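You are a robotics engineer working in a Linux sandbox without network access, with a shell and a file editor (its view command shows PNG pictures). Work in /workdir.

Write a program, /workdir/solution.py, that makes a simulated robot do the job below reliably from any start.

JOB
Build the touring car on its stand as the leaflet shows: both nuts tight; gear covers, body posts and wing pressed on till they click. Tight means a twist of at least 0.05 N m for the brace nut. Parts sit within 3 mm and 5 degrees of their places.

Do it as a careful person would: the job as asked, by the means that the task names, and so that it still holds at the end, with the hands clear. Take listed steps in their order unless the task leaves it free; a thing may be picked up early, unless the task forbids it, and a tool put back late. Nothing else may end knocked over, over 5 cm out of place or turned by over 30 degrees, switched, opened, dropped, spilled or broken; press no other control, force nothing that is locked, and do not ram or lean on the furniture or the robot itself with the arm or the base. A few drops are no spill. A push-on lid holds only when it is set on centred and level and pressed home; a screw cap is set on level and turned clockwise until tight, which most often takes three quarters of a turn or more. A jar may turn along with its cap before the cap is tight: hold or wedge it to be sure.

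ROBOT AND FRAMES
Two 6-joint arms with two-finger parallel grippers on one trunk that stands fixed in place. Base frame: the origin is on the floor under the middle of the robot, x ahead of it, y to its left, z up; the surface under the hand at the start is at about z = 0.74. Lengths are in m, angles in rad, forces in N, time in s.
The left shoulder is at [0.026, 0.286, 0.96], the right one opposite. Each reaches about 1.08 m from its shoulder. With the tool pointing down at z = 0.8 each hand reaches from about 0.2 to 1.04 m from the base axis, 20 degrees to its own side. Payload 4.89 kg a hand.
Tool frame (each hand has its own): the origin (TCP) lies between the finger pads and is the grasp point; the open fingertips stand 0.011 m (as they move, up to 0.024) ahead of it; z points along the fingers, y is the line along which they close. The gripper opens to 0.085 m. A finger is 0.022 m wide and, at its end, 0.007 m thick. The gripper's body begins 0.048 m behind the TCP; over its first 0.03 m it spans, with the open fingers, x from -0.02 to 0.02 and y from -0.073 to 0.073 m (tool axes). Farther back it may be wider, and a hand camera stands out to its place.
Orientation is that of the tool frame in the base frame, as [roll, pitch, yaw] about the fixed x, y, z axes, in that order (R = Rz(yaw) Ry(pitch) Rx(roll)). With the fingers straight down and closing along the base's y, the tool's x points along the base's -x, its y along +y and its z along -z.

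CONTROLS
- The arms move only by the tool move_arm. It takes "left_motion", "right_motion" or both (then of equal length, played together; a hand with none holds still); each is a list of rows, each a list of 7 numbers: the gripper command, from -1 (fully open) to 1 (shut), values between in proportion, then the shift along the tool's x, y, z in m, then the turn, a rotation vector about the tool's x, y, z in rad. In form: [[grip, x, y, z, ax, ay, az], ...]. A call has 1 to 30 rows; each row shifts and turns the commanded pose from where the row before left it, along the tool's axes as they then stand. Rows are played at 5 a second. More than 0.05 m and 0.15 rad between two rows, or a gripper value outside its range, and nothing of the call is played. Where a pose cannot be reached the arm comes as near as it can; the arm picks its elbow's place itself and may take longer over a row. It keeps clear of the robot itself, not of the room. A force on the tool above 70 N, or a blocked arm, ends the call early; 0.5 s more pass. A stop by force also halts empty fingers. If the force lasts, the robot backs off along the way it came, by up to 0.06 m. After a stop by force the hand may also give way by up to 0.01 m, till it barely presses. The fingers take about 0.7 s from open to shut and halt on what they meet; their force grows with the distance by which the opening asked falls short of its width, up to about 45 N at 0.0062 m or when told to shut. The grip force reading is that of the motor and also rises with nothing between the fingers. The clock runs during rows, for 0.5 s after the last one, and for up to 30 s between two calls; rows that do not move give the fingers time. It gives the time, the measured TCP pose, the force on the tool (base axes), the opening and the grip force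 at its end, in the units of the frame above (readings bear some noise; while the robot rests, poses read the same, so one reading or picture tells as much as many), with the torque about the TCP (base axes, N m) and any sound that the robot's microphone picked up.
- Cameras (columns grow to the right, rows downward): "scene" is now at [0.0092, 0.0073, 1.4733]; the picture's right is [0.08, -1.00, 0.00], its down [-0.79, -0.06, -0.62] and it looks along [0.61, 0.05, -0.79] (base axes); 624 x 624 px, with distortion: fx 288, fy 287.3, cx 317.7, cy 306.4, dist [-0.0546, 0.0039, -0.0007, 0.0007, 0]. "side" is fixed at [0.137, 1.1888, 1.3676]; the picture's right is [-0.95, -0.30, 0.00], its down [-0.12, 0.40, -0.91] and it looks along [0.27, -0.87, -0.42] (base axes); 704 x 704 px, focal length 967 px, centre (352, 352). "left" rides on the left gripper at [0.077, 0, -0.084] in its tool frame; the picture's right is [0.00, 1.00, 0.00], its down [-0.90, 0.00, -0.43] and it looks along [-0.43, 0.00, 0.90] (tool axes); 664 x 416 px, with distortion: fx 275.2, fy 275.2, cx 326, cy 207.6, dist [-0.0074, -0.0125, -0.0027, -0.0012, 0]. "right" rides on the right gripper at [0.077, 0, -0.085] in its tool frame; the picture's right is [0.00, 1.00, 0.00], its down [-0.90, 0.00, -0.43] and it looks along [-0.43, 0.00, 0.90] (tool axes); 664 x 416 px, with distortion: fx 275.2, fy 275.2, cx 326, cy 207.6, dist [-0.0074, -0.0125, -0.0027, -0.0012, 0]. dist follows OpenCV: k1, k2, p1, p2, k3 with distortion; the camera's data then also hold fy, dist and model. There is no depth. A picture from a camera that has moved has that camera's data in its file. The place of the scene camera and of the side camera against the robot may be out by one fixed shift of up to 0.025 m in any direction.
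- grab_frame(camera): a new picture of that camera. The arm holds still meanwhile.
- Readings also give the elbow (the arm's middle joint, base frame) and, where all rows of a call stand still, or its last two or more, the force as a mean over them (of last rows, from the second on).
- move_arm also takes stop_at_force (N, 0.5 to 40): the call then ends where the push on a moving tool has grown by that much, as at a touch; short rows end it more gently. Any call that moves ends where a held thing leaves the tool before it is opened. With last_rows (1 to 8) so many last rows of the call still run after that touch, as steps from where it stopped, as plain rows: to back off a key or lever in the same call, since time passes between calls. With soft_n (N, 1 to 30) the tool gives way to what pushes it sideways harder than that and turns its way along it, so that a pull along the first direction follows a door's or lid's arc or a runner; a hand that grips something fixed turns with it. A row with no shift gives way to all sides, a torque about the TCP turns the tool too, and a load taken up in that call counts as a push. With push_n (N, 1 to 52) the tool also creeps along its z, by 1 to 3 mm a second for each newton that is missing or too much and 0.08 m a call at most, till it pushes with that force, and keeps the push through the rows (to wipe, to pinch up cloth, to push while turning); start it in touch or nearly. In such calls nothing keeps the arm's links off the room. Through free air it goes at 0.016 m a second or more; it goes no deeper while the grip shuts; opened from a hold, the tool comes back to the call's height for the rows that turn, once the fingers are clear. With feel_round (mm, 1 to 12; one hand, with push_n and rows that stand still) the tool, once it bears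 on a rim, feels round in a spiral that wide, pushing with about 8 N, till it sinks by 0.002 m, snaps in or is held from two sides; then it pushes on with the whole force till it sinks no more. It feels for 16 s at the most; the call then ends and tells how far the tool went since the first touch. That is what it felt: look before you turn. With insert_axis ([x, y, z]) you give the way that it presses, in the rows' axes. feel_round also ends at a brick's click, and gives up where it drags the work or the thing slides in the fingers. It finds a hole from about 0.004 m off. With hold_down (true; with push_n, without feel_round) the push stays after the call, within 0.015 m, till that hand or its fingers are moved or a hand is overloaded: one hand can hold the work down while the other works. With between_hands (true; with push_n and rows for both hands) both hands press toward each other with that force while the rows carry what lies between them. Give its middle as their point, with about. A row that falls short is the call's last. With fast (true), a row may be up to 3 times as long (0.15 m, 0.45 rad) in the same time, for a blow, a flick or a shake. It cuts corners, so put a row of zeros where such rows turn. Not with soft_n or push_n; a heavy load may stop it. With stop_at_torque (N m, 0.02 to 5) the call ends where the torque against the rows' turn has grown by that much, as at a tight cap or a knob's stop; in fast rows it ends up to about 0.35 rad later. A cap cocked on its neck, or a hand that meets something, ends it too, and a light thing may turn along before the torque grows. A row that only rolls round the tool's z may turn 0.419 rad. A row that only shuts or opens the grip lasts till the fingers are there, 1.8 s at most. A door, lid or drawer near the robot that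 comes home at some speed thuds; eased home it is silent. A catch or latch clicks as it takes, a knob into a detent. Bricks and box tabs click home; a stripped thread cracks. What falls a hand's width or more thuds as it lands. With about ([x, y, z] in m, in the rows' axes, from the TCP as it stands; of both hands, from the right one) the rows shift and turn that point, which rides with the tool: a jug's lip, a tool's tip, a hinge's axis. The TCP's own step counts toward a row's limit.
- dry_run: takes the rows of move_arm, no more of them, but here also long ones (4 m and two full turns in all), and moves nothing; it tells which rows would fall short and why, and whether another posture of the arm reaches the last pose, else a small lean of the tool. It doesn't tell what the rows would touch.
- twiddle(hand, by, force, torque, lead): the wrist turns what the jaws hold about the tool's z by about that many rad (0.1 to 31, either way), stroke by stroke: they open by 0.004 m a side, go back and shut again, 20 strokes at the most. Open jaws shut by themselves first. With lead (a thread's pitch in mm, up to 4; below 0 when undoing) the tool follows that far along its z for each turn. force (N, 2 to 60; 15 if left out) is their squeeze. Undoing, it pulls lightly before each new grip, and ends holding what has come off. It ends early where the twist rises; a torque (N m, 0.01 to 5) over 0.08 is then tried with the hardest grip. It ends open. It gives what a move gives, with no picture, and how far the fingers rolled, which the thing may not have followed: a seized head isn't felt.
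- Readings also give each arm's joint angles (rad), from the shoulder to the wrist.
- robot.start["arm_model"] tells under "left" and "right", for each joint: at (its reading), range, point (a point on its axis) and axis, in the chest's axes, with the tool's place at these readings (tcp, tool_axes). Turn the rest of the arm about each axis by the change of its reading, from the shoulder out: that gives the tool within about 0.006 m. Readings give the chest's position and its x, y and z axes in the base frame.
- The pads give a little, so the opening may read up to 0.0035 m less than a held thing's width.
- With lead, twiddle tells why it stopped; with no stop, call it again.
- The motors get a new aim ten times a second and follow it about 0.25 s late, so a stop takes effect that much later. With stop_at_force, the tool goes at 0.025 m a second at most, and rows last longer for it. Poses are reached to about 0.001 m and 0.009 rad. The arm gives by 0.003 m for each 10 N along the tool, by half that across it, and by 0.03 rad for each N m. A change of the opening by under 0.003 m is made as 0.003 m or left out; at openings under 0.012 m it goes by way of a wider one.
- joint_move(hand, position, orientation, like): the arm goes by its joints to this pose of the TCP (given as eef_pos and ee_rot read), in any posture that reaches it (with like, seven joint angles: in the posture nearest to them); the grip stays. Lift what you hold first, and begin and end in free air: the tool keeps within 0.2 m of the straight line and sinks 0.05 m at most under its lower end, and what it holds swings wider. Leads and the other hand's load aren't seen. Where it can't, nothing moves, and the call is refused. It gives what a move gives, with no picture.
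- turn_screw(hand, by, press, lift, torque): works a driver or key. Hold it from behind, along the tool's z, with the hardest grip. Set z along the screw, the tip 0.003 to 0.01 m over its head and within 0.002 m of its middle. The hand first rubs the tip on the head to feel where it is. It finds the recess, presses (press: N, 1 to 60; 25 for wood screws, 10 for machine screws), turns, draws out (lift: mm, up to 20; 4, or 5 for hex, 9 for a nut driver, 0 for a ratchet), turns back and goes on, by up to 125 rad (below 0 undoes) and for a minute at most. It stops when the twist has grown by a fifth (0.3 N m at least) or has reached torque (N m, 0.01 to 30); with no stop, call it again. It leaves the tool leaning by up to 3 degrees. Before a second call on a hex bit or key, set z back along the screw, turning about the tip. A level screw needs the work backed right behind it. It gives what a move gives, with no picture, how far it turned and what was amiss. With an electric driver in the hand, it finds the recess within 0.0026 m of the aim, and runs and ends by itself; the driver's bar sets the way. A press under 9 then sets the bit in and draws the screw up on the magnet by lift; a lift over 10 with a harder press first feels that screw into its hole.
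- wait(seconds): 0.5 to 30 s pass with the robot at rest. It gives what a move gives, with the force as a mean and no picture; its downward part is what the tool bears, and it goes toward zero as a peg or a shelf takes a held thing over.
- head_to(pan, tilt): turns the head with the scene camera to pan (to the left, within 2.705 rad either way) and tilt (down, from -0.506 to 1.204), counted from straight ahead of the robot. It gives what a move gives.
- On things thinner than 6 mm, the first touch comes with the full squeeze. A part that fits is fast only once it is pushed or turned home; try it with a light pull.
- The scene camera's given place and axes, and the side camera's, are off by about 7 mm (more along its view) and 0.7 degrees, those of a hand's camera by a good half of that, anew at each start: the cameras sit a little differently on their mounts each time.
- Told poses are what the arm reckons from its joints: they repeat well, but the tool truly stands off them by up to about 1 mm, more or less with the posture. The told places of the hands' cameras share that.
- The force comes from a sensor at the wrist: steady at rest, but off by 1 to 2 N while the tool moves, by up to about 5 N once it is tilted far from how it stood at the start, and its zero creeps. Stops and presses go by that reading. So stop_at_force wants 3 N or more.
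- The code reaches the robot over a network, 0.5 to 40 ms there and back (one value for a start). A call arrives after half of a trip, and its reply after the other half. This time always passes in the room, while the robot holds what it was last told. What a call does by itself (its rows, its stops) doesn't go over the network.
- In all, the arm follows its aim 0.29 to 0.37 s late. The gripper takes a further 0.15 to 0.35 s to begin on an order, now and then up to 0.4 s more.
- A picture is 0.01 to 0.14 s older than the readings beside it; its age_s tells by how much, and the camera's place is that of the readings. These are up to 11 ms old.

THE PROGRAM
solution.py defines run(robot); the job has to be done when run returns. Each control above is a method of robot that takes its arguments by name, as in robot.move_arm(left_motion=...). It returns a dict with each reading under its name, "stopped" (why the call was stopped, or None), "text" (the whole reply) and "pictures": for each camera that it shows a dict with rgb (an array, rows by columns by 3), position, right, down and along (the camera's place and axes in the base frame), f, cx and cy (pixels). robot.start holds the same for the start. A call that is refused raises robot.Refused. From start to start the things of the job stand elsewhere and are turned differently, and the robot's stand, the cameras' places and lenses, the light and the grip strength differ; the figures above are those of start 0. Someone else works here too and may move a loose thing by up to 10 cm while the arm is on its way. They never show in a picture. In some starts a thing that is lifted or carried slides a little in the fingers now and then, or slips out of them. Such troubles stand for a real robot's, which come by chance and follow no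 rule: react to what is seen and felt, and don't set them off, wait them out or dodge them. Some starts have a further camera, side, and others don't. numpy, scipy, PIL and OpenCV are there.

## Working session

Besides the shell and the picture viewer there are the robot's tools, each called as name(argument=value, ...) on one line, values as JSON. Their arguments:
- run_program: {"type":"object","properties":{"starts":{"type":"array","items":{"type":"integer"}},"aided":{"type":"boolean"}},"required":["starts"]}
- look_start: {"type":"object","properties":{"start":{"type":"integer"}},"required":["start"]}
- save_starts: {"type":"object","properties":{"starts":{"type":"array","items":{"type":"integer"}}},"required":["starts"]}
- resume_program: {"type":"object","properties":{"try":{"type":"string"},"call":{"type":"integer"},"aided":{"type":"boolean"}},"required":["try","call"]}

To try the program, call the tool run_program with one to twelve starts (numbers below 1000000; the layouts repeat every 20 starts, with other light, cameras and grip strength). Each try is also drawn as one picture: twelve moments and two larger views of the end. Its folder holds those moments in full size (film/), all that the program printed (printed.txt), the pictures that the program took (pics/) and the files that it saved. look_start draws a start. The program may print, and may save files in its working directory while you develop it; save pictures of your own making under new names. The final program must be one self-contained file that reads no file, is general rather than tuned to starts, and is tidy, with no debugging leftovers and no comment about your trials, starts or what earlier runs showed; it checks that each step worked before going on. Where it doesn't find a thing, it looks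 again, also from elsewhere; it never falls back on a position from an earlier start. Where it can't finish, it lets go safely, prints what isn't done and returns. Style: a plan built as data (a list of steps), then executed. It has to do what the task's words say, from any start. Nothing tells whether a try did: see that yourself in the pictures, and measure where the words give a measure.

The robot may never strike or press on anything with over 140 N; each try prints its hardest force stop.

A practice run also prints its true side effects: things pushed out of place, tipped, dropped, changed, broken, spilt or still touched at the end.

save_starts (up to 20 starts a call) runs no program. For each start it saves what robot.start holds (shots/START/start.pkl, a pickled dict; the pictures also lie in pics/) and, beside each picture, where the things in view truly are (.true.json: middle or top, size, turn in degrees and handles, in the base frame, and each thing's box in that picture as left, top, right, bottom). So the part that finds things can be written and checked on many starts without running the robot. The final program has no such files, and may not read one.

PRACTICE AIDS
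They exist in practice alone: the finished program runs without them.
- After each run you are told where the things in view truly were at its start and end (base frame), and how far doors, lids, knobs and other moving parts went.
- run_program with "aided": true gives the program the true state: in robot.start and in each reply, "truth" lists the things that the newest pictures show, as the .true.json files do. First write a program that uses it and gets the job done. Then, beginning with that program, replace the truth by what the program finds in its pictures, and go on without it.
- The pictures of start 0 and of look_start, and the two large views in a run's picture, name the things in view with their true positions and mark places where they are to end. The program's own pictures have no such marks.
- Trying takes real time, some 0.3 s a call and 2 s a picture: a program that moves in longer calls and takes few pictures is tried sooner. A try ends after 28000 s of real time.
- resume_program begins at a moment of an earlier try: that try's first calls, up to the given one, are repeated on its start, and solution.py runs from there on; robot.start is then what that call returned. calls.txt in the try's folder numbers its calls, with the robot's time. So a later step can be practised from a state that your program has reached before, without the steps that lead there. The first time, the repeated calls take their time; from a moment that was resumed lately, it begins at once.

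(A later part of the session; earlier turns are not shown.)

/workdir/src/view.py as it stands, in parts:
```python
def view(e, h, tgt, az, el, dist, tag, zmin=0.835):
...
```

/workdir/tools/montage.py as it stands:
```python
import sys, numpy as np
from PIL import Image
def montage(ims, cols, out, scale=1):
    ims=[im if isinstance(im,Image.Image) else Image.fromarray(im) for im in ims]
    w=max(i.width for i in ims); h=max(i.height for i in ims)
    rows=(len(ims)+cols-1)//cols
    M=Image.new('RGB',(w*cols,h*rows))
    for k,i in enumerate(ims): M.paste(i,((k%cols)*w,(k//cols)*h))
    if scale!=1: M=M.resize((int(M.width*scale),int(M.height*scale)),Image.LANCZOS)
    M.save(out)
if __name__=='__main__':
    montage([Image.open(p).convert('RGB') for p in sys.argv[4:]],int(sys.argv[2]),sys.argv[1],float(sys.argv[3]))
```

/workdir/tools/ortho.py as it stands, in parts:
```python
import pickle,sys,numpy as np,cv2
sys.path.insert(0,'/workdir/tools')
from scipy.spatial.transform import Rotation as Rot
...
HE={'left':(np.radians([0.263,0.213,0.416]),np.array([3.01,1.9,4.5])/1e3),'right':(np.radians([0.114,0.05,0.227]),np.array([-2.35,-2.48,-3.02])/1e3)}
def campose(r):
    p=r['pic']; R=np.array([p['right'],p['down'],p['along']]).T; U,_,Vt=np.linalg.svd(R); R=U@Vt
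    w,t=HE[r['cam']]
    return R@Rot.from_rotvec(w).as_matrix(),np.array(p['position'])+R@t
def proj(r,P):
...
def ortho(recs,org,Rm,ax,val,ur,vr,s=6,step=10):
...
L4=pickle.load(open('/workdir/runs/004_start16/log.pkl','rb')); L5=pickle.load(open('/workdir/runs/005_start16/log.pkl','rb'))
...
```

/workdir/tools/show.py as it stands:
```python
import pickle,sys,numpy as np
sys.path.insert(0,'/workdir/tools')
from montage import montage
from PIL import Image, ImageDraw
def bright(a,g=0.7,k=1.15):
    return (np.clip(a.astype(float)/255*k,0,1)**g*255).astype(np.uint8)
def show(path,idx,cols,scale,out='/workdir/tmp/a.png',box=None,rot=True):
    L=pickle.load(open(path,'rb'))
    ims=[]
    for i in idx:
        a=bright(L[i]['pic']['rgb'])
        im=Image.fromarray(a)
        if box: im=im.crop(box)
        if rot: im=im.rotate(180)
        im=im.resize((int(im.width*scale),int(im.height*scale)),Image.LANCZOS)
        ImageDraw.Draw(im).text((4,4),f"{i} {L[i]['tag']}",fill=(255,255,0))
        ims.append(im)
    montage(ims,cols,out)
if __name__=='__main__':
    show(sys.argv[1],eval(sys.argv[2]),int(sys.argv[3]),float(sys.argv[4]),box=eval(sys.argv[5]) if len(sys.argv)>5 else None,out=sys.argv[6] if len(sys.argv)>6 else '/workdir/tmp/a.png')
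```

View /workdir/tmp/a.png

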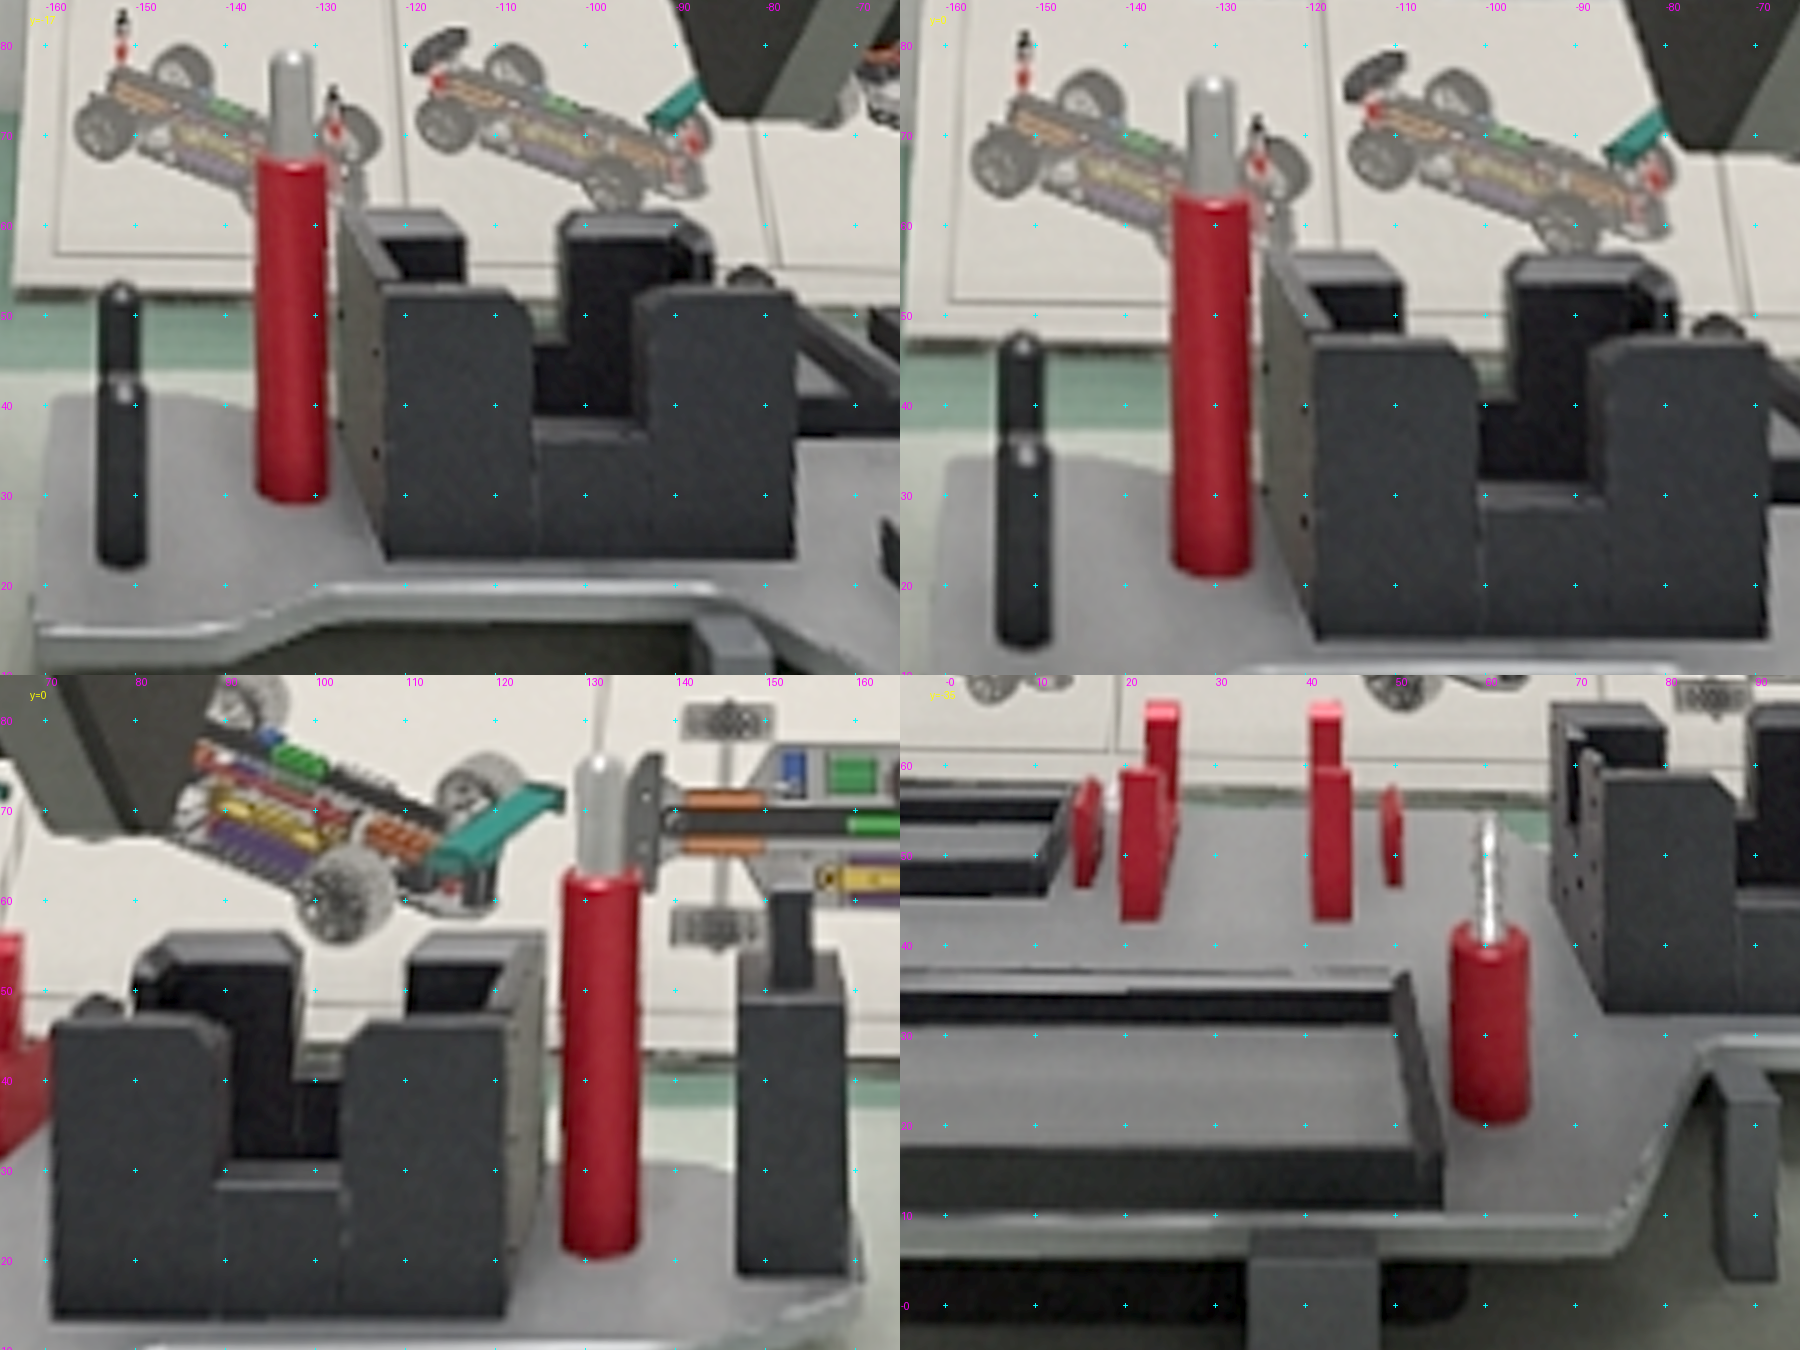

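View /workdir/tmp/b.png

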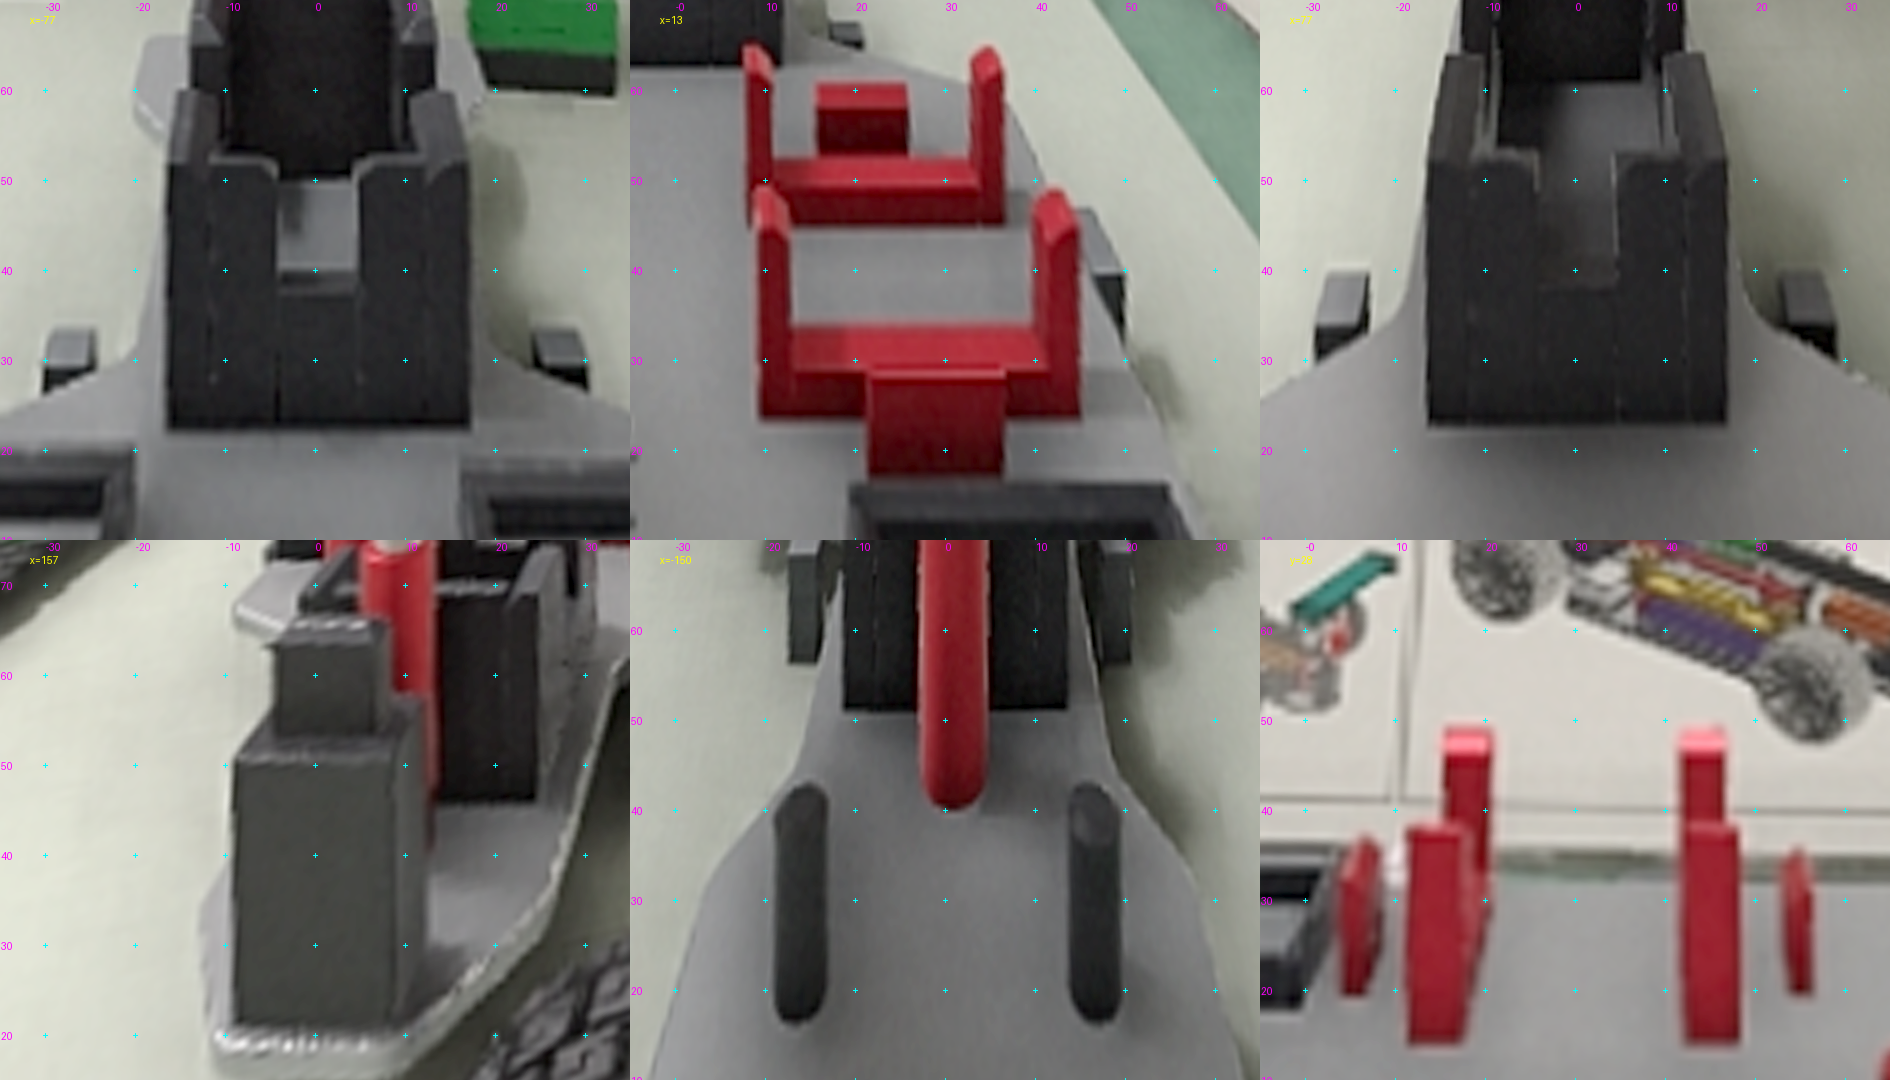

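```bash
cd /workdir; cat > src/a_geom.py <<'E'
import itertools
import math
from dataclasses import dataclass, field

import cv2
import numpy as np
from scipy.optimize import least_squares
from scipy.spatial import ConvexHull
from scipy.spatial.transform import Rotation

# ---------------------------------------------------------------------------
# Poses are 4 x 4 matrices; lengths are in mm, angles in rad.
# ---------------------------------------------------------------------------

X, Y, Z = np.eye(3)
DEG = math.pi / 180


def unit(v):
    return v / np.linalg.norm(v, axis=-1, keepdims=True)


def turn(axis, angle):
    return Rotation.from_rotvec(np.asarray(axis, float) * angle).as_matrix()


def rotvec(rot):
    return Rotation.from_matrix(rot[:3, :3]).as_rotvec()


def pose_of(at=(0, 0, 0), rot=None):
    pose = np.eye(4)
    pose[:3, 3] = at
    if rot is not None:
        pose[:3, :3] = rot
    return pose


def inverse(pose):
    return pose_of(-pose[:3, :3].T @ pose[:3, 3], pose[:3, :3].T)


def moved(pose, points):
    return np.asarray(points, float) @ pose[:3, :3].T + pose[:3, 3]


def shifted(pose, by):
    return pose_of(pose[:3, 3] + by, pose[:3, :3])


def nudged(pose, step):
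    """The pose after a shift step[:3] and a turn step[3:], both in its own axes."""
    return pose @ pose_of(step[:3], turn(step[3:], 1.0))


def offset(start, end):
    """The step that nudges start onto end."""
    between = inverse(start) @ end
    return np.r_[between[:3, 3], rotvec(between)]


def heading(pose):
    return math.atan2(pose[1, 0], pose[0, 0])


def angle_between(a, b):
    return math.atan2(np.linalg.norm(np.cross(a, b)), np.dot(a, b))


def swing(a, b):
    """The least rotation that takes direction a to direction b."""
    axis = np.cross(a, b)
    if np.linalg.norm(axis) < 1e-9:
        axis = np.cross(a, X if abs(a[0]) < 0.9 else Y)
    return turn(unit(axis), angle_between(a, b))


# ---------------------------------------------------------------------------
# Shapes: unions of convex solids
# ---------------------------------------------------------------------------

@dataclass
class Solid:
    corners: np.ndarray
    colour: str
    traced: bool = True  # its edges show well in pictures


def box(xs, ys, zs, colour, traced=True):
    return Solid(np.array(list(itertools.product(xs, ys, zs)), float), colour, traced)


def prism(outline, axis, span, colour, traced=True):
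    """A convex outline drawn out along axis 0, 1 or 2."""
    return Solid(np.array([np.insert(np.array(p, float), axis, s) for p in outline for s in span]), colour, traced)


def rod(axis, centre, profile, colour, traced=True):
    """A turned solid; profile lists (place along the axis, diameter)."""
    angles = np.arange(24) * 15 * DEG
    ring = np.c_[np.cos(angles), np.sin(angles)] * 0.503
    return Solid(np.vstack([np.insert(ring * d + centre, axis, s, axis=1) for s, d in profile]), colour, traced)


def mirrored(solids, axis):
    flip = 1 - 2 * np.eye(3)[axis]
    return solids + [Solid(s.corners * flip, s.colour, s.traced) for s in solids]


def faces_and_edges(corners):
    """The face planes of a convex solid and its edges (two ends, two faces)."""
    hull = ConvexHull(corners)
    same = np.abs(hull.equations[:, None] - hull.equations[None]).max(axis=2) < 1e-6
    first, face = np.unique(same.argmax(axis=1), return_inverse=True)
    edges = [(*corners[np.delete(hull.simplices[i], k)], face[i], face[j])
             for i, around in enumerate(hull.neighbors) for k, j in enumerate(around) if face[i] < face[j]]
    return hull.equations[first], edges


class Shape:
    """Convex solids with sample points along their edges; marks are rings drawn on a face."""

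    def __init__(self, solids, marks=(), spacing=1.5):
        self.solids = solids
        self.corners = np.vstack([s.corners for s in solids])
        self.low, self.high = self.corners.min(axis=0), self.corners.max(axis=0)
        self.middle = (self.low + self.high) / 2
        self.radius = np.linalg.norm(self.corners - self.middle, axis=1).max()
        planes, samples, self.first_plane = [], [], []
        for k, solid in enumerate(solids):
            faces, edges = faces_and_edges(solid.corners)
            self.first_plane.append(len(planes))
            for a, b, i, j in edges if solid.traced else ():
                length = np.linalg.norm(b - a)
                count = max(1, round(length / spacing))
                samples += [np.r_[a + (b - a) * (n + 0.5) / count, (b - a) / length, faces[i, :3], faces[j, :3],
                                  k, len(planes) + i, len(planes) + j] for n in range(count)]
            planes += list(faces)
        self.planes = np.array(planes)
        samples = np.array(samples).reshape(-1, 15)
        samples = samples[~self._seams(samples)]
        for centre, normal, diameter in marks:
            frame = swing(Z, np.array(normal, float))
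            rim = [np.r_[centre + frame @ [math.cos(a), math.sin(a), 0] * diameter / 2,
                         frame @ [-math.sin(a), math.cos(a), 0], normal, np.zeros(3), -1, -1, -1]
                   for a in np.arange(0, 2 * math.pi, spacing / diameter)]
            samples = np.vstack([samples, rim])
        self.points, self.tangents, self.normals_a, self.normals_b = np.split(samples[:, :12], 4, axis=1)
        self.owner = samples[:, 12].astype(int)
        self.plane_ids = samples[:, 13:].astype(int)
        self.rounded = np.einsum('ij,ij->i', self.normals_a, self.normals_b) > math.cos(24 * DEG)

    def _seams(self, samples):
        """Which samples lie where one face runs on flush into another of the same colour."""
        points, tangents, first, second = np.split(samples[:, :12], 4, axis=1)
        colours = np.array([s.colour for s in self.solids])
        alike = colours[samples[:, 12].astype(int)][:, None] == colours[None]
        seam = self.distances(points).min(axis=1, initial=1) < -0.05
        for normal, other in ((first, second), (second, first)):
            onward = np.cross(tangents, normal)
            onward *= np.sign(np.einsum('ij,ij->i', onward, other))[:, None]
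            under = (self.distances(points + 0.2 * onward - 0.03 * normal) < 0) & alike
            over = self.distances(points + 0.2 * onward + 0.03 * normal) < 0
            seam |= under.any(axis=1) & ~over.any(axis=1)
        return seam

    def distances(self, points):
        """A lower bound of the signed distance from each point to each solid."""
        return np.maximum.reduceat(points @ self.planes[:, :3].T + self.planes[:, 3], self.first_plane, axis=1)

    def hides(self, eye, points, slack=0.4):
        """Which points lie behind a solid as seen from the eye."""
        rays = (points - eye).astype(np.float32)
        height = (self.planes[:, :3] @ eye + self.planes[:, 3] + 0.02).astype(np.float32)
        slope = rays @ self.planes[:, :3].T.astype(np.float32)
        crossing = -height / np.where(slope == 0, np.float32(1e-9), slope)
        enter = np.maximum.reduceat(np.where(slope < 0, crossing, -1), self.first_plane, axis=1)
        leave = np.minimum.reduceat(np.where(slope >= 0, crossing, 9), self.first_plane, axis=1)
        end = 1 - slack / np.linalg.norm(rays, axis=1, keepdims=True)
        return ((enter < leave) & (enter < end) & (leave > 0)).any(axis=1)

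    def edges_seen(self, eye):
        """The indices of the samples that make an edge in a picture taken from the eye."""
        rays = unit(self.points - eye)
        a = np.einsum('ij,ij->i', rays, self.normals_a) < 0
        b = np.einsum('ij,ij->i', rays, self.normals_b) < 0
        lengthwise = np.abs(np.einsum('ij,ij->i', rays, self.tangents)) > 0.95
        index = np.flatnonzero(np.where(self.rounded, a != b, a | b) & ~lengthwise)
        return index[~self.hides(eye, self.points[index])]
E
cat > src/t_view.py <<'E'
class View:
    def __init__(self, picture, pose=None):
        self.rgb = np.asarray(picture['rgb'])
        self.image = self.rgb.astype(np.float32)
        self.focal = np.array([picture['f'], picture.get('fy', picture['f'])])
        self.centre = np.array([picture['cx'], picture['cy']])
        self.dist = np.array(picture.get('dist', np.zeros(5)), float)
        u, _, vt = np.linalg.svd(np.array([picture['right'], picture['down'], picture['along']]).T)
        self.told = pose_of(np.array(picture['position']) * 1000, u @ vt)
        self.pose = self.told
        self.open = np.ones(self.rgb.shape[:2], bool)

    def project(self, points):
        """Pixels of points given in the camera's frame; far outside the picture for those it can't see."""
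        flat = points[:, :2] / np.maximum(points[:, 2:], 1e-3)
        x, y = flat.T
        r2 = x * x + y * y
        k1, k2, p1, p2, _ = self.dist
        bent = flat * (1 + r2 * (k1 + k2 * r2))[:, None] + np.c_[2 * p1 * x * y + p2 * (r2 + 2 * x * x), p1 * (r2 + 2 * y * y) + 2 * p2 * x * y]
        return np.where((r2 < 2.8)[:, None], bent, flat.clip(-9, 9)) * self.focal + self.centre

    def shows(self, pixels, margin=3):
        height, width = self.open.shape
        inside = ((pixels >= margin) & (pixels < [width - 1 - margin, height - 1 - margin])).all(axis=1)
        column, row = np.rint(pixels[inside]).astype(int).T
        inside[inside] = self.open[row, column]
        return inside


def find_edges(image, pixels, normals, reach):
    """For each pixel the signed way along its normal to the likeliest edge, and that edge's strength."""
    step = 0.5 if reach < 5 else 1.0
    ways = np.arange(-reach - 1 - step, reach + 1 + step + 0.01, step)
    spots = pixels[:, None] + ways[None, :, None] * normals[:, None]
    along = normals[:, None, ::-1] * [1, -1]
    profile = sum(cv2.remap(image, (spots + s * along).astype(np.float32), None, cv2.INTER_CUBIC, borderMode=cv2.BORDER_REPLICATE)
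                  for s in (-1, 0, 1)).reshape(len(pixels), len(ways), -1) / 3
    slope = np.linalg.norm(profile[:, 2:] - profile[:, :-2], axis=2) / (2 * step)
    left, middle, right = slope[:, :-2], slope[:, 1:-1], slope[:, 2:]
    ways = ways[2:-2]
    merit = np.where((middle >= left) & (middle > right), middle * np.exp(-(ways / reach) ** 2), 0)
    rows, best = np.arange(len(pixels)), merit.argmax(axis=1)
    left, middle, right = left[rows, best], middle[rows, best], right[rows, best]
    fine = (0.5 * (right - left) / np.maximum(2 * middle - left - right, 1e-6)).clip(-0.5, 0.5)
    return ways[best] + fine * step, np.where(merit[rows, best] > 0, middle, 0)


def edge_rows(shape, pose, view, reach, blockers=()):
    """Linear equations for a step of the pose that brings the shape's edges onto those of the picture."""
    local = inverse(view.pose) @ pose
    index = shape.edges_seen(inverse(local)[:3, 3])
    index = index[view.shows(view.project(moved(local, shape.points[index])))]
    for other, at in blockers:
        index = index[~other.hides(moved(inverse(at), view.pose[:3, 3]), moved(inverse(at) @ pose, shape.points[index]))]
    if not len(index):
        return np.zeros((0, 6)), np.zeros(0), np.zeros(0), index, np.zeros((0, 2)), np.zeros((0, 2))
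    points = moved(local, shape.points[index])
    pixels = view.project(points)
    rates = np.stack([view.project(points + 0.01 * axis) - pixels for axis in local[:3, :3].T], axis=2) * 100
    normals = unit(np.einsum('ijk,ik->ij', rates, shape.tangents[index]))[:, ::-1] * [1, -1]
    pull = np.einsum('ij,ijk->ik', normals, rates)
    ways, strength = find_edges(view.image, pixels, normals, reach)
    return np.c_[pull, np.cross(shape.points[index], pull)], ways, strength, index, pixels, normals


def fit(shape, pose, views, reaches=(4, 3, 2, 1.5, 1.5), spread=(5, 5, 5, .1, .1, .1), blockers=()):
    start, prior = pose, np.diag(1 / np.square(spread))
    for reach in reaches:
        found = [edge_rows(shape, pose, v, reach, blockers) for v in views]
        rows, ways, strength = (np.concatenate([f[k] for f in found]) for k in range(3))
        step = np.zeros(6)
        for scale in (0.8, 0.5, 0.35, 0.3):
            weight = strength ** 2 / (strength ** 2 + 100) / (1 + ((ways - rows @ step) / (scale * reach)) ** 2) ** 2
            info = rows.T @ (rows * weight[:, None])
            step = np.linalg.solve(info + prior, rows.T @ (weight * ways) + prior @ offset(pose, start))
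        pose = nudged(pose, step)
    return pose, info, weight.mean() if len(weight) else 0
E
cat > src/t_chassis.py <<'E'
PLATE = 23.0
def tray(x, y, length, width, wall=2.4, height=6.0):
    a, b = length / 2, width / 2
    def side(s, c, h): return [(c + s * h, PLATE), (c + s * h, PLATE + height - 2), (c + s * (h + 1.8), PLATE + height), (c + s * (h + wall), PLATE + height), (c + s * (h + wall), PLATE)]
    return [prism(side(s, y, b), 0, (x - a - wall, x + a + wall), 'black') for s in (-1, 1)] + [prism(side(s, x, a), 1, (y - b, y + b), 'black') for s in (-1, 1)]
def chassis_solids():
    z = (20, PLATE)
    plate = [prism([(-71, -54), (71, -54), (88, -22), (88, 22), (71, 54), (-71, 54), (-88, 22), (-88, -22)], 2, z, 'plate'),
             box((-130, -88), (-22, 22), z, 'plate'), box((88, 140), (-22, 22), z, 'plate'),
             prism([(-130, -22), (-130, 22), (-142, 30), (-160, 30), (-160, -30), (-142, -30)], 2, z, 'plate'),
             prism([(140, -22), (140, 22), (160, 10), (160, -10)], 2, z, 'plate')]
    gear = mirrored([box((77.2, 93.5), (12.5, 16.8), (PLATE, 52), 'black'), box((106.5, 122.8), (12.5, 16.8), (PLATE, 52), 'black'),
                     box((93.5, 106.5), (12.5, 16.8), (PLATE, 36.5), 'black'), box((77.2, 80.5), (4.5, 12.5), (PLATE, 52), 'black')], 1)
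    gear += [box((77.2, 80.5), (-4.5, 4.5), (PLATE, 38), 'black'), box((119.5, 122.8), (-12.5, 12.5), (PLATE, 52), 'black'),
             rod(2, (131, 0), [(PLATE, 8.6), (62, 8.6)], 'red'), rod(2, (131, 0), [(62, 5.5), (75, 5.5)], 'steel')]
    studs = [s for x in (-33, 61) for s in (rod(2, (x, -35), [(PLATE, 8.8), (41, 8.8)], 'red'), rod(2, (x, -35), [(41, 4), (54, 4)], 'steel'))]
    cradle = [s for x in (16, 44) for s in (box((x - 2.8, x + 2.8), (9.5, 13), (PLATE, 45), 'red'), box((x - 2.8, x + 2.8), (41.5, 45), (PLATE, 45), 'red'), box((x - 2.8, x + 2.8), (13, 41.5), (PLATE, 28.5), 'red'))]
    cradle += [box((5, 8), (20.5, 34.5), (PLATE, 34), 'red'), box((52.5, 55.5), (20.5, 34.5), (PLATE, 34), 'red')]
    ends = mirrored([rod(2, (-151, 16), [(PLATE, 5.6), (41, 5.6)], 'black')], 1) + [box((146.5, 157.5), (-9, 9), (PLATE, 51), 'black'), box((149.7, 154.3), (-5.7, 5.7), (51, 63), 'black')]
    trays = tray(14, -35, 73, 31) + tray(-56, -35, 21, 27) + tray(-55, 33, 16, 33) + tray(-16, 33, 31, 27)
    return plate + mirrored(gear, 0) + studs + cradle + ends + trays
E
cat > tools/dev.py <<'E'
import sys,pickle,time
sys.path.insert(0,'/workdir/tools')
from PIL import Image, ImageDraw
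from montage import montage
from show import bright
def loadsrc(*names):
    exec('\n'.join(open(f'/workdir/src/{n}.py').read() for n in names),sys._getframe(1).f_globals)
def overlay(g,view,items,scale=3,box=None,rot=True,col=(0,255,255)):
    np=g['np']
    im=Image.fromarray(bright(view.rgb)); im=im.resize((im.width*scale,im.height*scale),Image.BICUBIC); d=ImageDraw.Draw(im); allp=[]
    for shape,pose in items:
        local=g['inverse'](view.pose)@pose
        idx=shape.edges_seen(g['inverse'](local)[:3,3]); px=view.project(g['moved'](local,shape.points[idx])); allp.append(px)
        for u,v in (px+0.5)*scale: d.rectangle([u-0.7,v-0.7,u+0.2,v+0.2],fill=col)
    if isinstance(box,(int,float)):
        p=np.vstack(allp); c=(p.min(0)+p.max(0))/2; box=(c[0]-box,c[1]-box*.8,c[0]+box,c[1]+box*.8)
    if box is not None: im=im.crop([int(b*scale) for b in box])
    return im.rotate(180) if rot else im
def plane_offsets(g,shape,obs,reach=1.5):
    """obs: list of (pose, view); prints how far each solid's faces should move"""
    np=g['np']; n=len(shape.planes); rows=[];ys=[];ws=[]
    import scipy.sparse as sp
    I=[];J=[];V=[];k=0
    for pose,v in obs:
        r=g['edge_rows'](shape,pose,v,reach); A,w,s,idx=r[:4]
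        ok=shape.owner[idx]>=0; A,w,s,idx=A[ok],w[ok],s[ok],idx[ok]
        M=np.stack([shape.normals_a[idx],shape.normals_b[idx],shape.tangents[idx]],1)
        c=np.einsum('ni,nij->nj',A[:,:3],np.linalg.inv(M))[:,:2]
        for q in range(2): I.append(k+np.arange(len(idx))); J.append(shape.plane_ids[idx,q]); V.append(c[:,q])
        k+=len(idx); ys.append(w); ws.append(s*s/(s*s+100))
    A=sp.csr_matrix((np.concatenate(V),(np.concatenate(I),np.concatenate(J))),shape=(k,n)); y=np.concatenate(ys); w0=np.concatenate(ws)
    fp=list(shape.first_plane)+[n]; B=[];lab=[]
    for si in range(len(shape.solids)):
        N=shape.planes[fp[si]:fp[si+1],:3]
        if len(N)>20:
            ax=[a for a in range(3) if np.ptp(np.unique(shape.solids[si].corners[:,a].round(3)))>0 and len(np.unique(shape.solids[si].corners[:,a].round(3)))<7][0]
            side=np.abs(N[:,ax])<0.99
            cols=[(f'c{"xyz"[a]}',N[:,a]*side) for a in range(3) if a!=ax]+[('dia',side*0.5),('lo',-1.0*(N[:,ax]<-.99)),('hi',1.0*(N[:,ax]>.99))]
        else:
            cols=[]
            for q,nn in enumerate(N):
                a=np.abs(nn).argmax(); e=np.zeros(len(N))
                if abs(nn[a])>.999: e[q]=np.sign(nn[a]); cols.append((f'{"xyz"[a]}={-shape.planes[fp[si]+q,3]*np.sign(nn[a]):.1f}',e))
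                else: e[q]=1; cols.append((f'n{nn.round(1)}',e))
            cols.sort(key=lambda c:c[0])
        for l,e in cols:
            b=np.zeros(n); b[fp[si]:fp[si+1]]=e; B.append(b); lab.append((si,l))
    A=A@sp.csr_matrix(np.array(B).T); x=np.zeros(A.shape[1])
    for it in range(6):
        w=w0/(1+((y-A@x)/0.7)**2)**2; H=(A.T@sp.diags(w)@A).toarray(); x=np.linalg.solve(H+20*np.eye(len(x)),A.T@(w*y))
    for si,s in enumerate(shape.solids):
        t=' '.join(f'{l}:{x[q]:+.2f}' for q,(sj,l) in enumerate(lab) if sj==si and H[q,q]>60)
        if t: print(si,s.colour,s.corners.mean(0).round(1),t)
E
cat > tmp/f1.py <<'E'
import sys; sys.path.insert(0,'/workdir/tools')
from dev import *
loadsrc('a_geom','t_view','t_chassis')
import ortho
t=time.time(); ch=Shape(chassis_solids(),spacing=2); print(time.time()-t,len(ch.points),len(ch.planes))
def mk(r):
    v=View(r['pic']); w,t=ortho.HE[r['cam']]; v.pose=nudged(v.told,np.r_[t*1e3,w]); v.open[245:,:255]=0; v.open[245:,400:]=0; v.open[385:]=0; v.rec=r; return v
V=[mk(r) for r in ortho.L4[15:]+ortho.L5[98:]]
P=pose_of(ortho.ORG*1e3,ortho.CAR)
obs=[]
t=time.time()
for v in V:
    p,info,s=fit(ch,P,[v],reaches=(3,2,1.5)); obs.append((p,v))
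print((time.time()-t)/len(V))
O=np.array([offset(P,p) for p,v in obs]); print(np.median(O,0),O.std(0))
plane_offsets(globals(),ch,obs)
montage([overlay(globals(),obs[i][1],[(ch,obs[i][0])],box=(20,80,644,300)) for i in (8,28,70)],1,'tmp/a.png')
pickle.dump([(p,v.rec['tag']) for p,v in obs],open('tmp/obs.pkl','wb'))
E
python3 tmp/f1.py
```

```text
1.5151276588439941 7080 588
0.24848046627911655
[ 4.93569073e-01  2.79238546e-01 -4.87859428e-01  1.96280335e-03
  1.28481852e-03 -8.89848915e-05] [0.57876797 0.57579305 0.56323069 0.00675946 0.0057928  0.00236101]
0 plate [ 0.   0.  21.5] n[ 0.9  0.5 -0. ]:-0.28 n[ 0.9 -0.5 -0. ]:-0.30 n[-0.9  0.5  0. ]:-0.50 n[-0.9 -0.5  0. ]:-0.46 x=88.0:-0.11 y=-54.0:+0.17 y=54.0:-0.10 z=20.0:-0.79 z=23.0:-0.23
1 plate [-109.     0.    21.5] y=-22.0:+0.20 y=22.0:-0.08 z=20.0:-1.01 z=23.0:+0.16
2 plate [114.    0.   21.5] y=-22.0:+0.23 y=22.0:-0.09 z=20.0:-1.04 z=23.0:+0.28
3 plate [-144.     0.    21.5] n[ 0.6 -0.8  0. ]:-0.25 n[0.6 0.8 0. ]:+0.03 x=-130.0:+0.01 x=-160.0:-0.20 y=-30.0:+0.23 y=30.0:-0.29 z=20.0:-0.24 z=23.0:-0.12
4 plate [150.    0.   21.5] n[ 0.5 -0.9 -0. ]:-0.17 n[0.5 0.9 0. ]:-0.15 x=160.0:-0.19 z=20.0:-0.86 z=23.0:+0.14
5 black [85.4 14.6 37.5] x=77.2:-0.10 x=93.5:-0.01 y=12.5:-0.35 y=16.8:+0.20 z=23.0:-0.07 z=52.0:+0.24
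6 black [114.6  14.6  37.5] x=106.5:+0.02 x=122.8:+0.09 y=12.5:-0.40 y=16.8:+0.13 z=52.0:+0.22
7 black [100.   14.6  29.8] y=12.5:-0.31 y=16.8:+0.20 z=36.5:-0.10
8 black [78.8  8.5 37.5] x=77.2:-0.06 x=80.5:-0.34 y=12.5:-0.21 y=4.5:+0.08 z=23.0:-0.03 z=52.0:+0.06
9 black [ 85.4 -14.6  37.5] x=77.2:-0.07 x=93.5:+0.09 y=-12.5:+0.23 y=-16.8:-0.03 z=23.0:-0.19 z=52.0:+0.31
10 black [114.6 -14.6  37.5] x=106.5:-0.02 x=122.8:+0.18 y=-12.5:+0.35 y=-16.8:-0.07 z=23.0:-0.21 z=52.0:+0.18
11 black [100.  -14.6  29.8] x=106.5:-0.11 y=-12.5:+0.47 y=-16.8:+0.01 z=23.0:-0.27 z=36.5:+0.05
12 black [78.8 -8.5 37.5] x=77.2:-0.09 x=80.5:-0.37 y=-4.5:+0.06 z=23.0:+0.03 z=52.0:+0.07
13 black [78.8  0.  30.5] x=77.2:-0.06 x=80.5:-0.23 y=4.5:+0.08 z=23.0:-0.01 z=38.0:+0.36
14 black [121.1   0.   37.5] x=119.5:+0.50 x=122.8:+0.19 y=-12.5:+0.41 y=12.5:-0.23 z=23.0:-0.14 z=52.0:+0.30
15 red [131.   -0.   42.5] cx:+0.01 cy:-0.05 dia:+0.42 lo:-0.16 hi:+0.58
16 steel [131.   -0.   68.5] cx:+0.03 cy:+0.08 dia:+0.04 lo:+0.18 hi:+0.20
17 black [-85.4  14.6  37.5] x=-77.2:+0.33 x=-93.5:+0.19 y=12.5:-0.42 y=16.8:+0.12 z=23.0:-0.27 z=52.0:+0.34
18 black [-114.6   14.6   37.5] x=-106.5:+0.21 x=-122.8:+0.17 y=12.5:-0.49 y=16.8:+0.10 z=23.0:-0.21 z=52.0:+0.26
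19 black [-100.    14.6   29.8] x=-106.5:+0.28 y=12.5:-0.43 y=16.8:+0.07 z=36.5:-0.15
20 black [-78.8   8.5  37.5] x=-77.2:+0.29 x=-80.5:+0.42 y=4.5:-0.03 z=23.0:-0.32 z=52.0:+0.17
21 black [-85.4 -14.6  37.5] x=-77.2:+0.20 x=-93.5:+0.08 y=-12.5:+0.40 y=-16.8:-0.13 z=23.0:-0.21 z=52.0:+0.22
22 black [-114.6  -14.6   37.5] x=-106.5:+0.17 x=-122.8:+0.14 y=-12.5:+0.41 y=-16.8:-0.05 z=23.0:-0.24 z=52.0:+0.10
23 black [-100.   -14.6   29.8] x=-106.5:+0.25 y=-12.5:+0.46 y=-16.8:-0.02 z=23.0:-0.26 z=36.5:-0.03
24 black [-78.8  -8.5  37.5] x=-77.2:+0.22 x=-80.5:+0.33 y=-12.5:+0.40 y=-4.5:+0.02 z=23.0:-0.35 z=52.0:+0.02
25 black [-78.8   0.   30.5] x=-77.2:+0.34 x=-80.5:+0.54 z=23.0:-0.26 z=38.0:+0.25
26 black [-121.1    0.    37.5] x=-119.5:-0.13 x=-122.8:+0.19 y=-12.5:+0.28 y=12.5:-0.44 z=23.0:-0.34 z=52.0:+0.34
27 red [-131.    -0.    42.5] cx:+0.34 cy:+0.05 dia:+0.33 lo:-0.08 hi:+0.62
28 steel [-131.    -0.    68.5] cx:+0.10 cy:-0.00 dia:+0.05 lo:+0.17 hi:+0.11
29 red [-33. -35.  32.] cx:+0.80 cy:+0.05 dia:-0.03 lo:+0.01 hi:+0.00
30 steel [-33.  -35.   47.5] cx:+0.56 cy:+0.06 dia:-0.25 lo:+0.12 hi:-0.21
31 red [ 61. -35.  32.] cx:-0.76 cy:+0.08 dia:-0.10 lo:-0.10 hi:-0.06
32 steel [ 61.  -35.   47.5] cx:-0.47 cy:+0.08 dia:-0.29 lo:+0.21 hi:-0.13
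33 red [16.  11.2 34. ] x=13.2:+0.01 x=18.8:+0.25 y=13.0:-0.37 y=9.5:-0.27 z=23.0:-0.13 z=45.0:-0.33
34 red [16.  43.2 34. ] x=13.2:+0.08 x=18.8:+0.29 y=41.5:+0.07 y=45.0:-0.05 z=23.0:-0.05 z=45.0:-0.37
35 red [16.  27.2 25.8] x=13.2:+0.05 x=18.8:+0.36 y=41.5:+0.03 z=23.0:-0.06 z=28.5:+0.11
36 red [44.  11.2 34. ] x=41.2:-0.08 x=46.8:+0.19 y=13.0:-0.37 y=9.5:-0.27 z=23.0:-0.09 z=45.0:-0.34
37 red [44.  43.2 34. ] x=41.2:+0.01 x=46.8:+0.21 y=41.5:+0.11 y=45.0:-0.02 z=23.0:-0.02 z=45.0:-0.37
38 red [44.  27.2 25.8] x=41.2:-0.01 x=46.8:+0.33 y=41.5:+0.07 z=23.0:+0.01 z=28.5:+0.10
39 red [ 6.5 27.5 28.5] x=5.0:-0.16 x=8.0:-0.31 y=20.5:-0.29 y=34.5:-0.42 z=23.0:-0.08 z=34.0:-0.10
40 red [54.  27.5 28.5] x=52.5:+0.16 x=55.5:-0.14 y=20.5:-0.26 y=34.5:-0.48 z=23.0:-0.08 z=34.0:-0.01
41 black [-151.   16.   32.] cx:-0.19 cy:-0.04 dia:+0.12 lo:-0.32 hi:+0.11
42 black [-151.  -16.   32.] cx:-0.30 cy:+0.10 dia:+0.11 lo:-0.41 hi:+0.07
43 black [152.   0.  37.] x=146.5:-0.21 x=157.5:+0.20 y=-9.0:+0.07 y=9.0:-0.12 z=23.0:-0.03 z=51.0:+0.78
44 black [152.   0.  57.] x=149.7:-0.10 x=154.3:+0.10 y=-5.7:-0.15 y=5.7:+0.20 z=51.0:+0.21 z=63.0:-0.11
45 black [ 14.  -51.8  26.2] n[0.  0.7 0.7]:+0.03 x=-24.9:+0.01 x=52.9:+0.01 y=-50.5:-0.18 y=-52.9:+0.05 z=23.0:-0.23 z=29.0:+0.04
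46 black [ 14.  -18.2  26.2] n[-0.  -0.7  0.7]:+0.07 x=-24.9:+0.09 x=52.9:+0.10 y=-17.1:-0.03 y=-19.5:+0.14 z=23.0:-0.18 z=29.0:+0.08
47 black [-23.8 -35.   26.2] n[ 0.7 -0.   0.7]:+0.03 x=-22.5:-0.09 x=-24.9:+0.12 y=-19.5:+0.10 z=23.0:-0.24 z=29.0:-0.01
48 black [ 51.8 -35.   26.2] n[-0.7  0.   0.7]:+0.04 x=50.5:+0.15 x=52.9:+0.07 y=-50.5:+0.01 z=23.0:-0.14 z=29.0:-0.02
49 black [-56.  -49.8  26.2] n[0.  0.7 0.7]:-0.02 x=-43.1:+0.07 x=-68.9:+0.02 y=-48.5:-0.05 y=-50.9:+0.16 z=23.0:-0.08 z=29.0:+0.03
50 black [-56.  -20.2  26.2] n[-0.  -0.7  0.7]:+0.02 x=-43.1:+0.12 x=-68.9:+0.07 y=-19.1:+0.01 y=-21.5:+0.10 z=23.0:-0.16 z=29.0:+0.05
51 black [-67.8 -35.   26.2] n[ 0.7 -0.   0.7]:-0.00 x=-66.5:-0.03 x=-68.9:+0.10 y=-21.5:+0.10 y=-48.5:-0.23 z=23.0:-0.26 z=29.0:-0.03
52 black [-44.2 -35.   26.2] n[-0.7  0.   0.7]:-0.05 x=-43.1:+0.00 x=-45.5:+0.21 y=-48.5:-0.09 z=23.0:-0.25 z=29.0:-0.04
53 black [-55.   15.2  26.2] n[0.  0.7 0.7]:-0.09 x=-44.6:-0.16 x=-65.4:-0.34 y=14.1:-0.01 y=16.5:-0.09 z=23.0:-0.21 z=29.0:-0.10
54 black [-55.   50.8  26.2] n[-0.  -0.7  0.7]:+0.01 x=-44.6:-0.06 x=-65.4:-0.18 y=49.5:+0.10 y=51.9:-0.08 z=23.0:-0.16 z=29.0:-0.01
55 black [-64.3  33.   26.2] n[ 0.7 -0.   0.7]:-0.04 x=-63.0:-0.52 x=-65.4:-0.08 y=16.5:-0.00 y=49.5:+0.09 z=23.0:+0.23 z=29.0:+0.24
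56 black [-45.7  33.   26.2] n[-0.7  0.   0.7]:+0.00 x=-44.6:-0.11 x=-47.0:-0.05 y=16.5:-0.06 y=49.5:+0.16 z=23.0:-0.19 z=29.0:-0.03
57 black [-16.   18.2  26.2] n[0.  0.7 0.7]:-0.07 x=-33.9:-0.35 x=1.9:-0.51 y=17.1:+0.07 y=19.5:-0.06 z=23.0:-0.18 z=29.0:-0.07
58 black [-16.   47.8  26.2] n[-0.  -0.7  0.7]:-0.02 x=-33.9:-0.28 x=1.9:-0.57 y=46.5:+0.16 y=48.9:-0.00 z=23.0:-0.12 z=29.0:+0.08
59 black [-32.8  33.   26.2] n[ 0.7 -0.   0.7]:-0.23 x=-31.5:-0.58 x=-33.9:-0.28 y=19.5:-0.10 y=46.5:+0.15 z=23.0:-0.12 z=29.0:+0.10
60 black [ 0.8 33.  26.2] n[-0.7  0.   0.7]:+0.02 x=-0.5:-0.37 x=1.9:-0.62 y=19.5:-0.07 z=23.0:-0.17 z=29.0:-0.15
```

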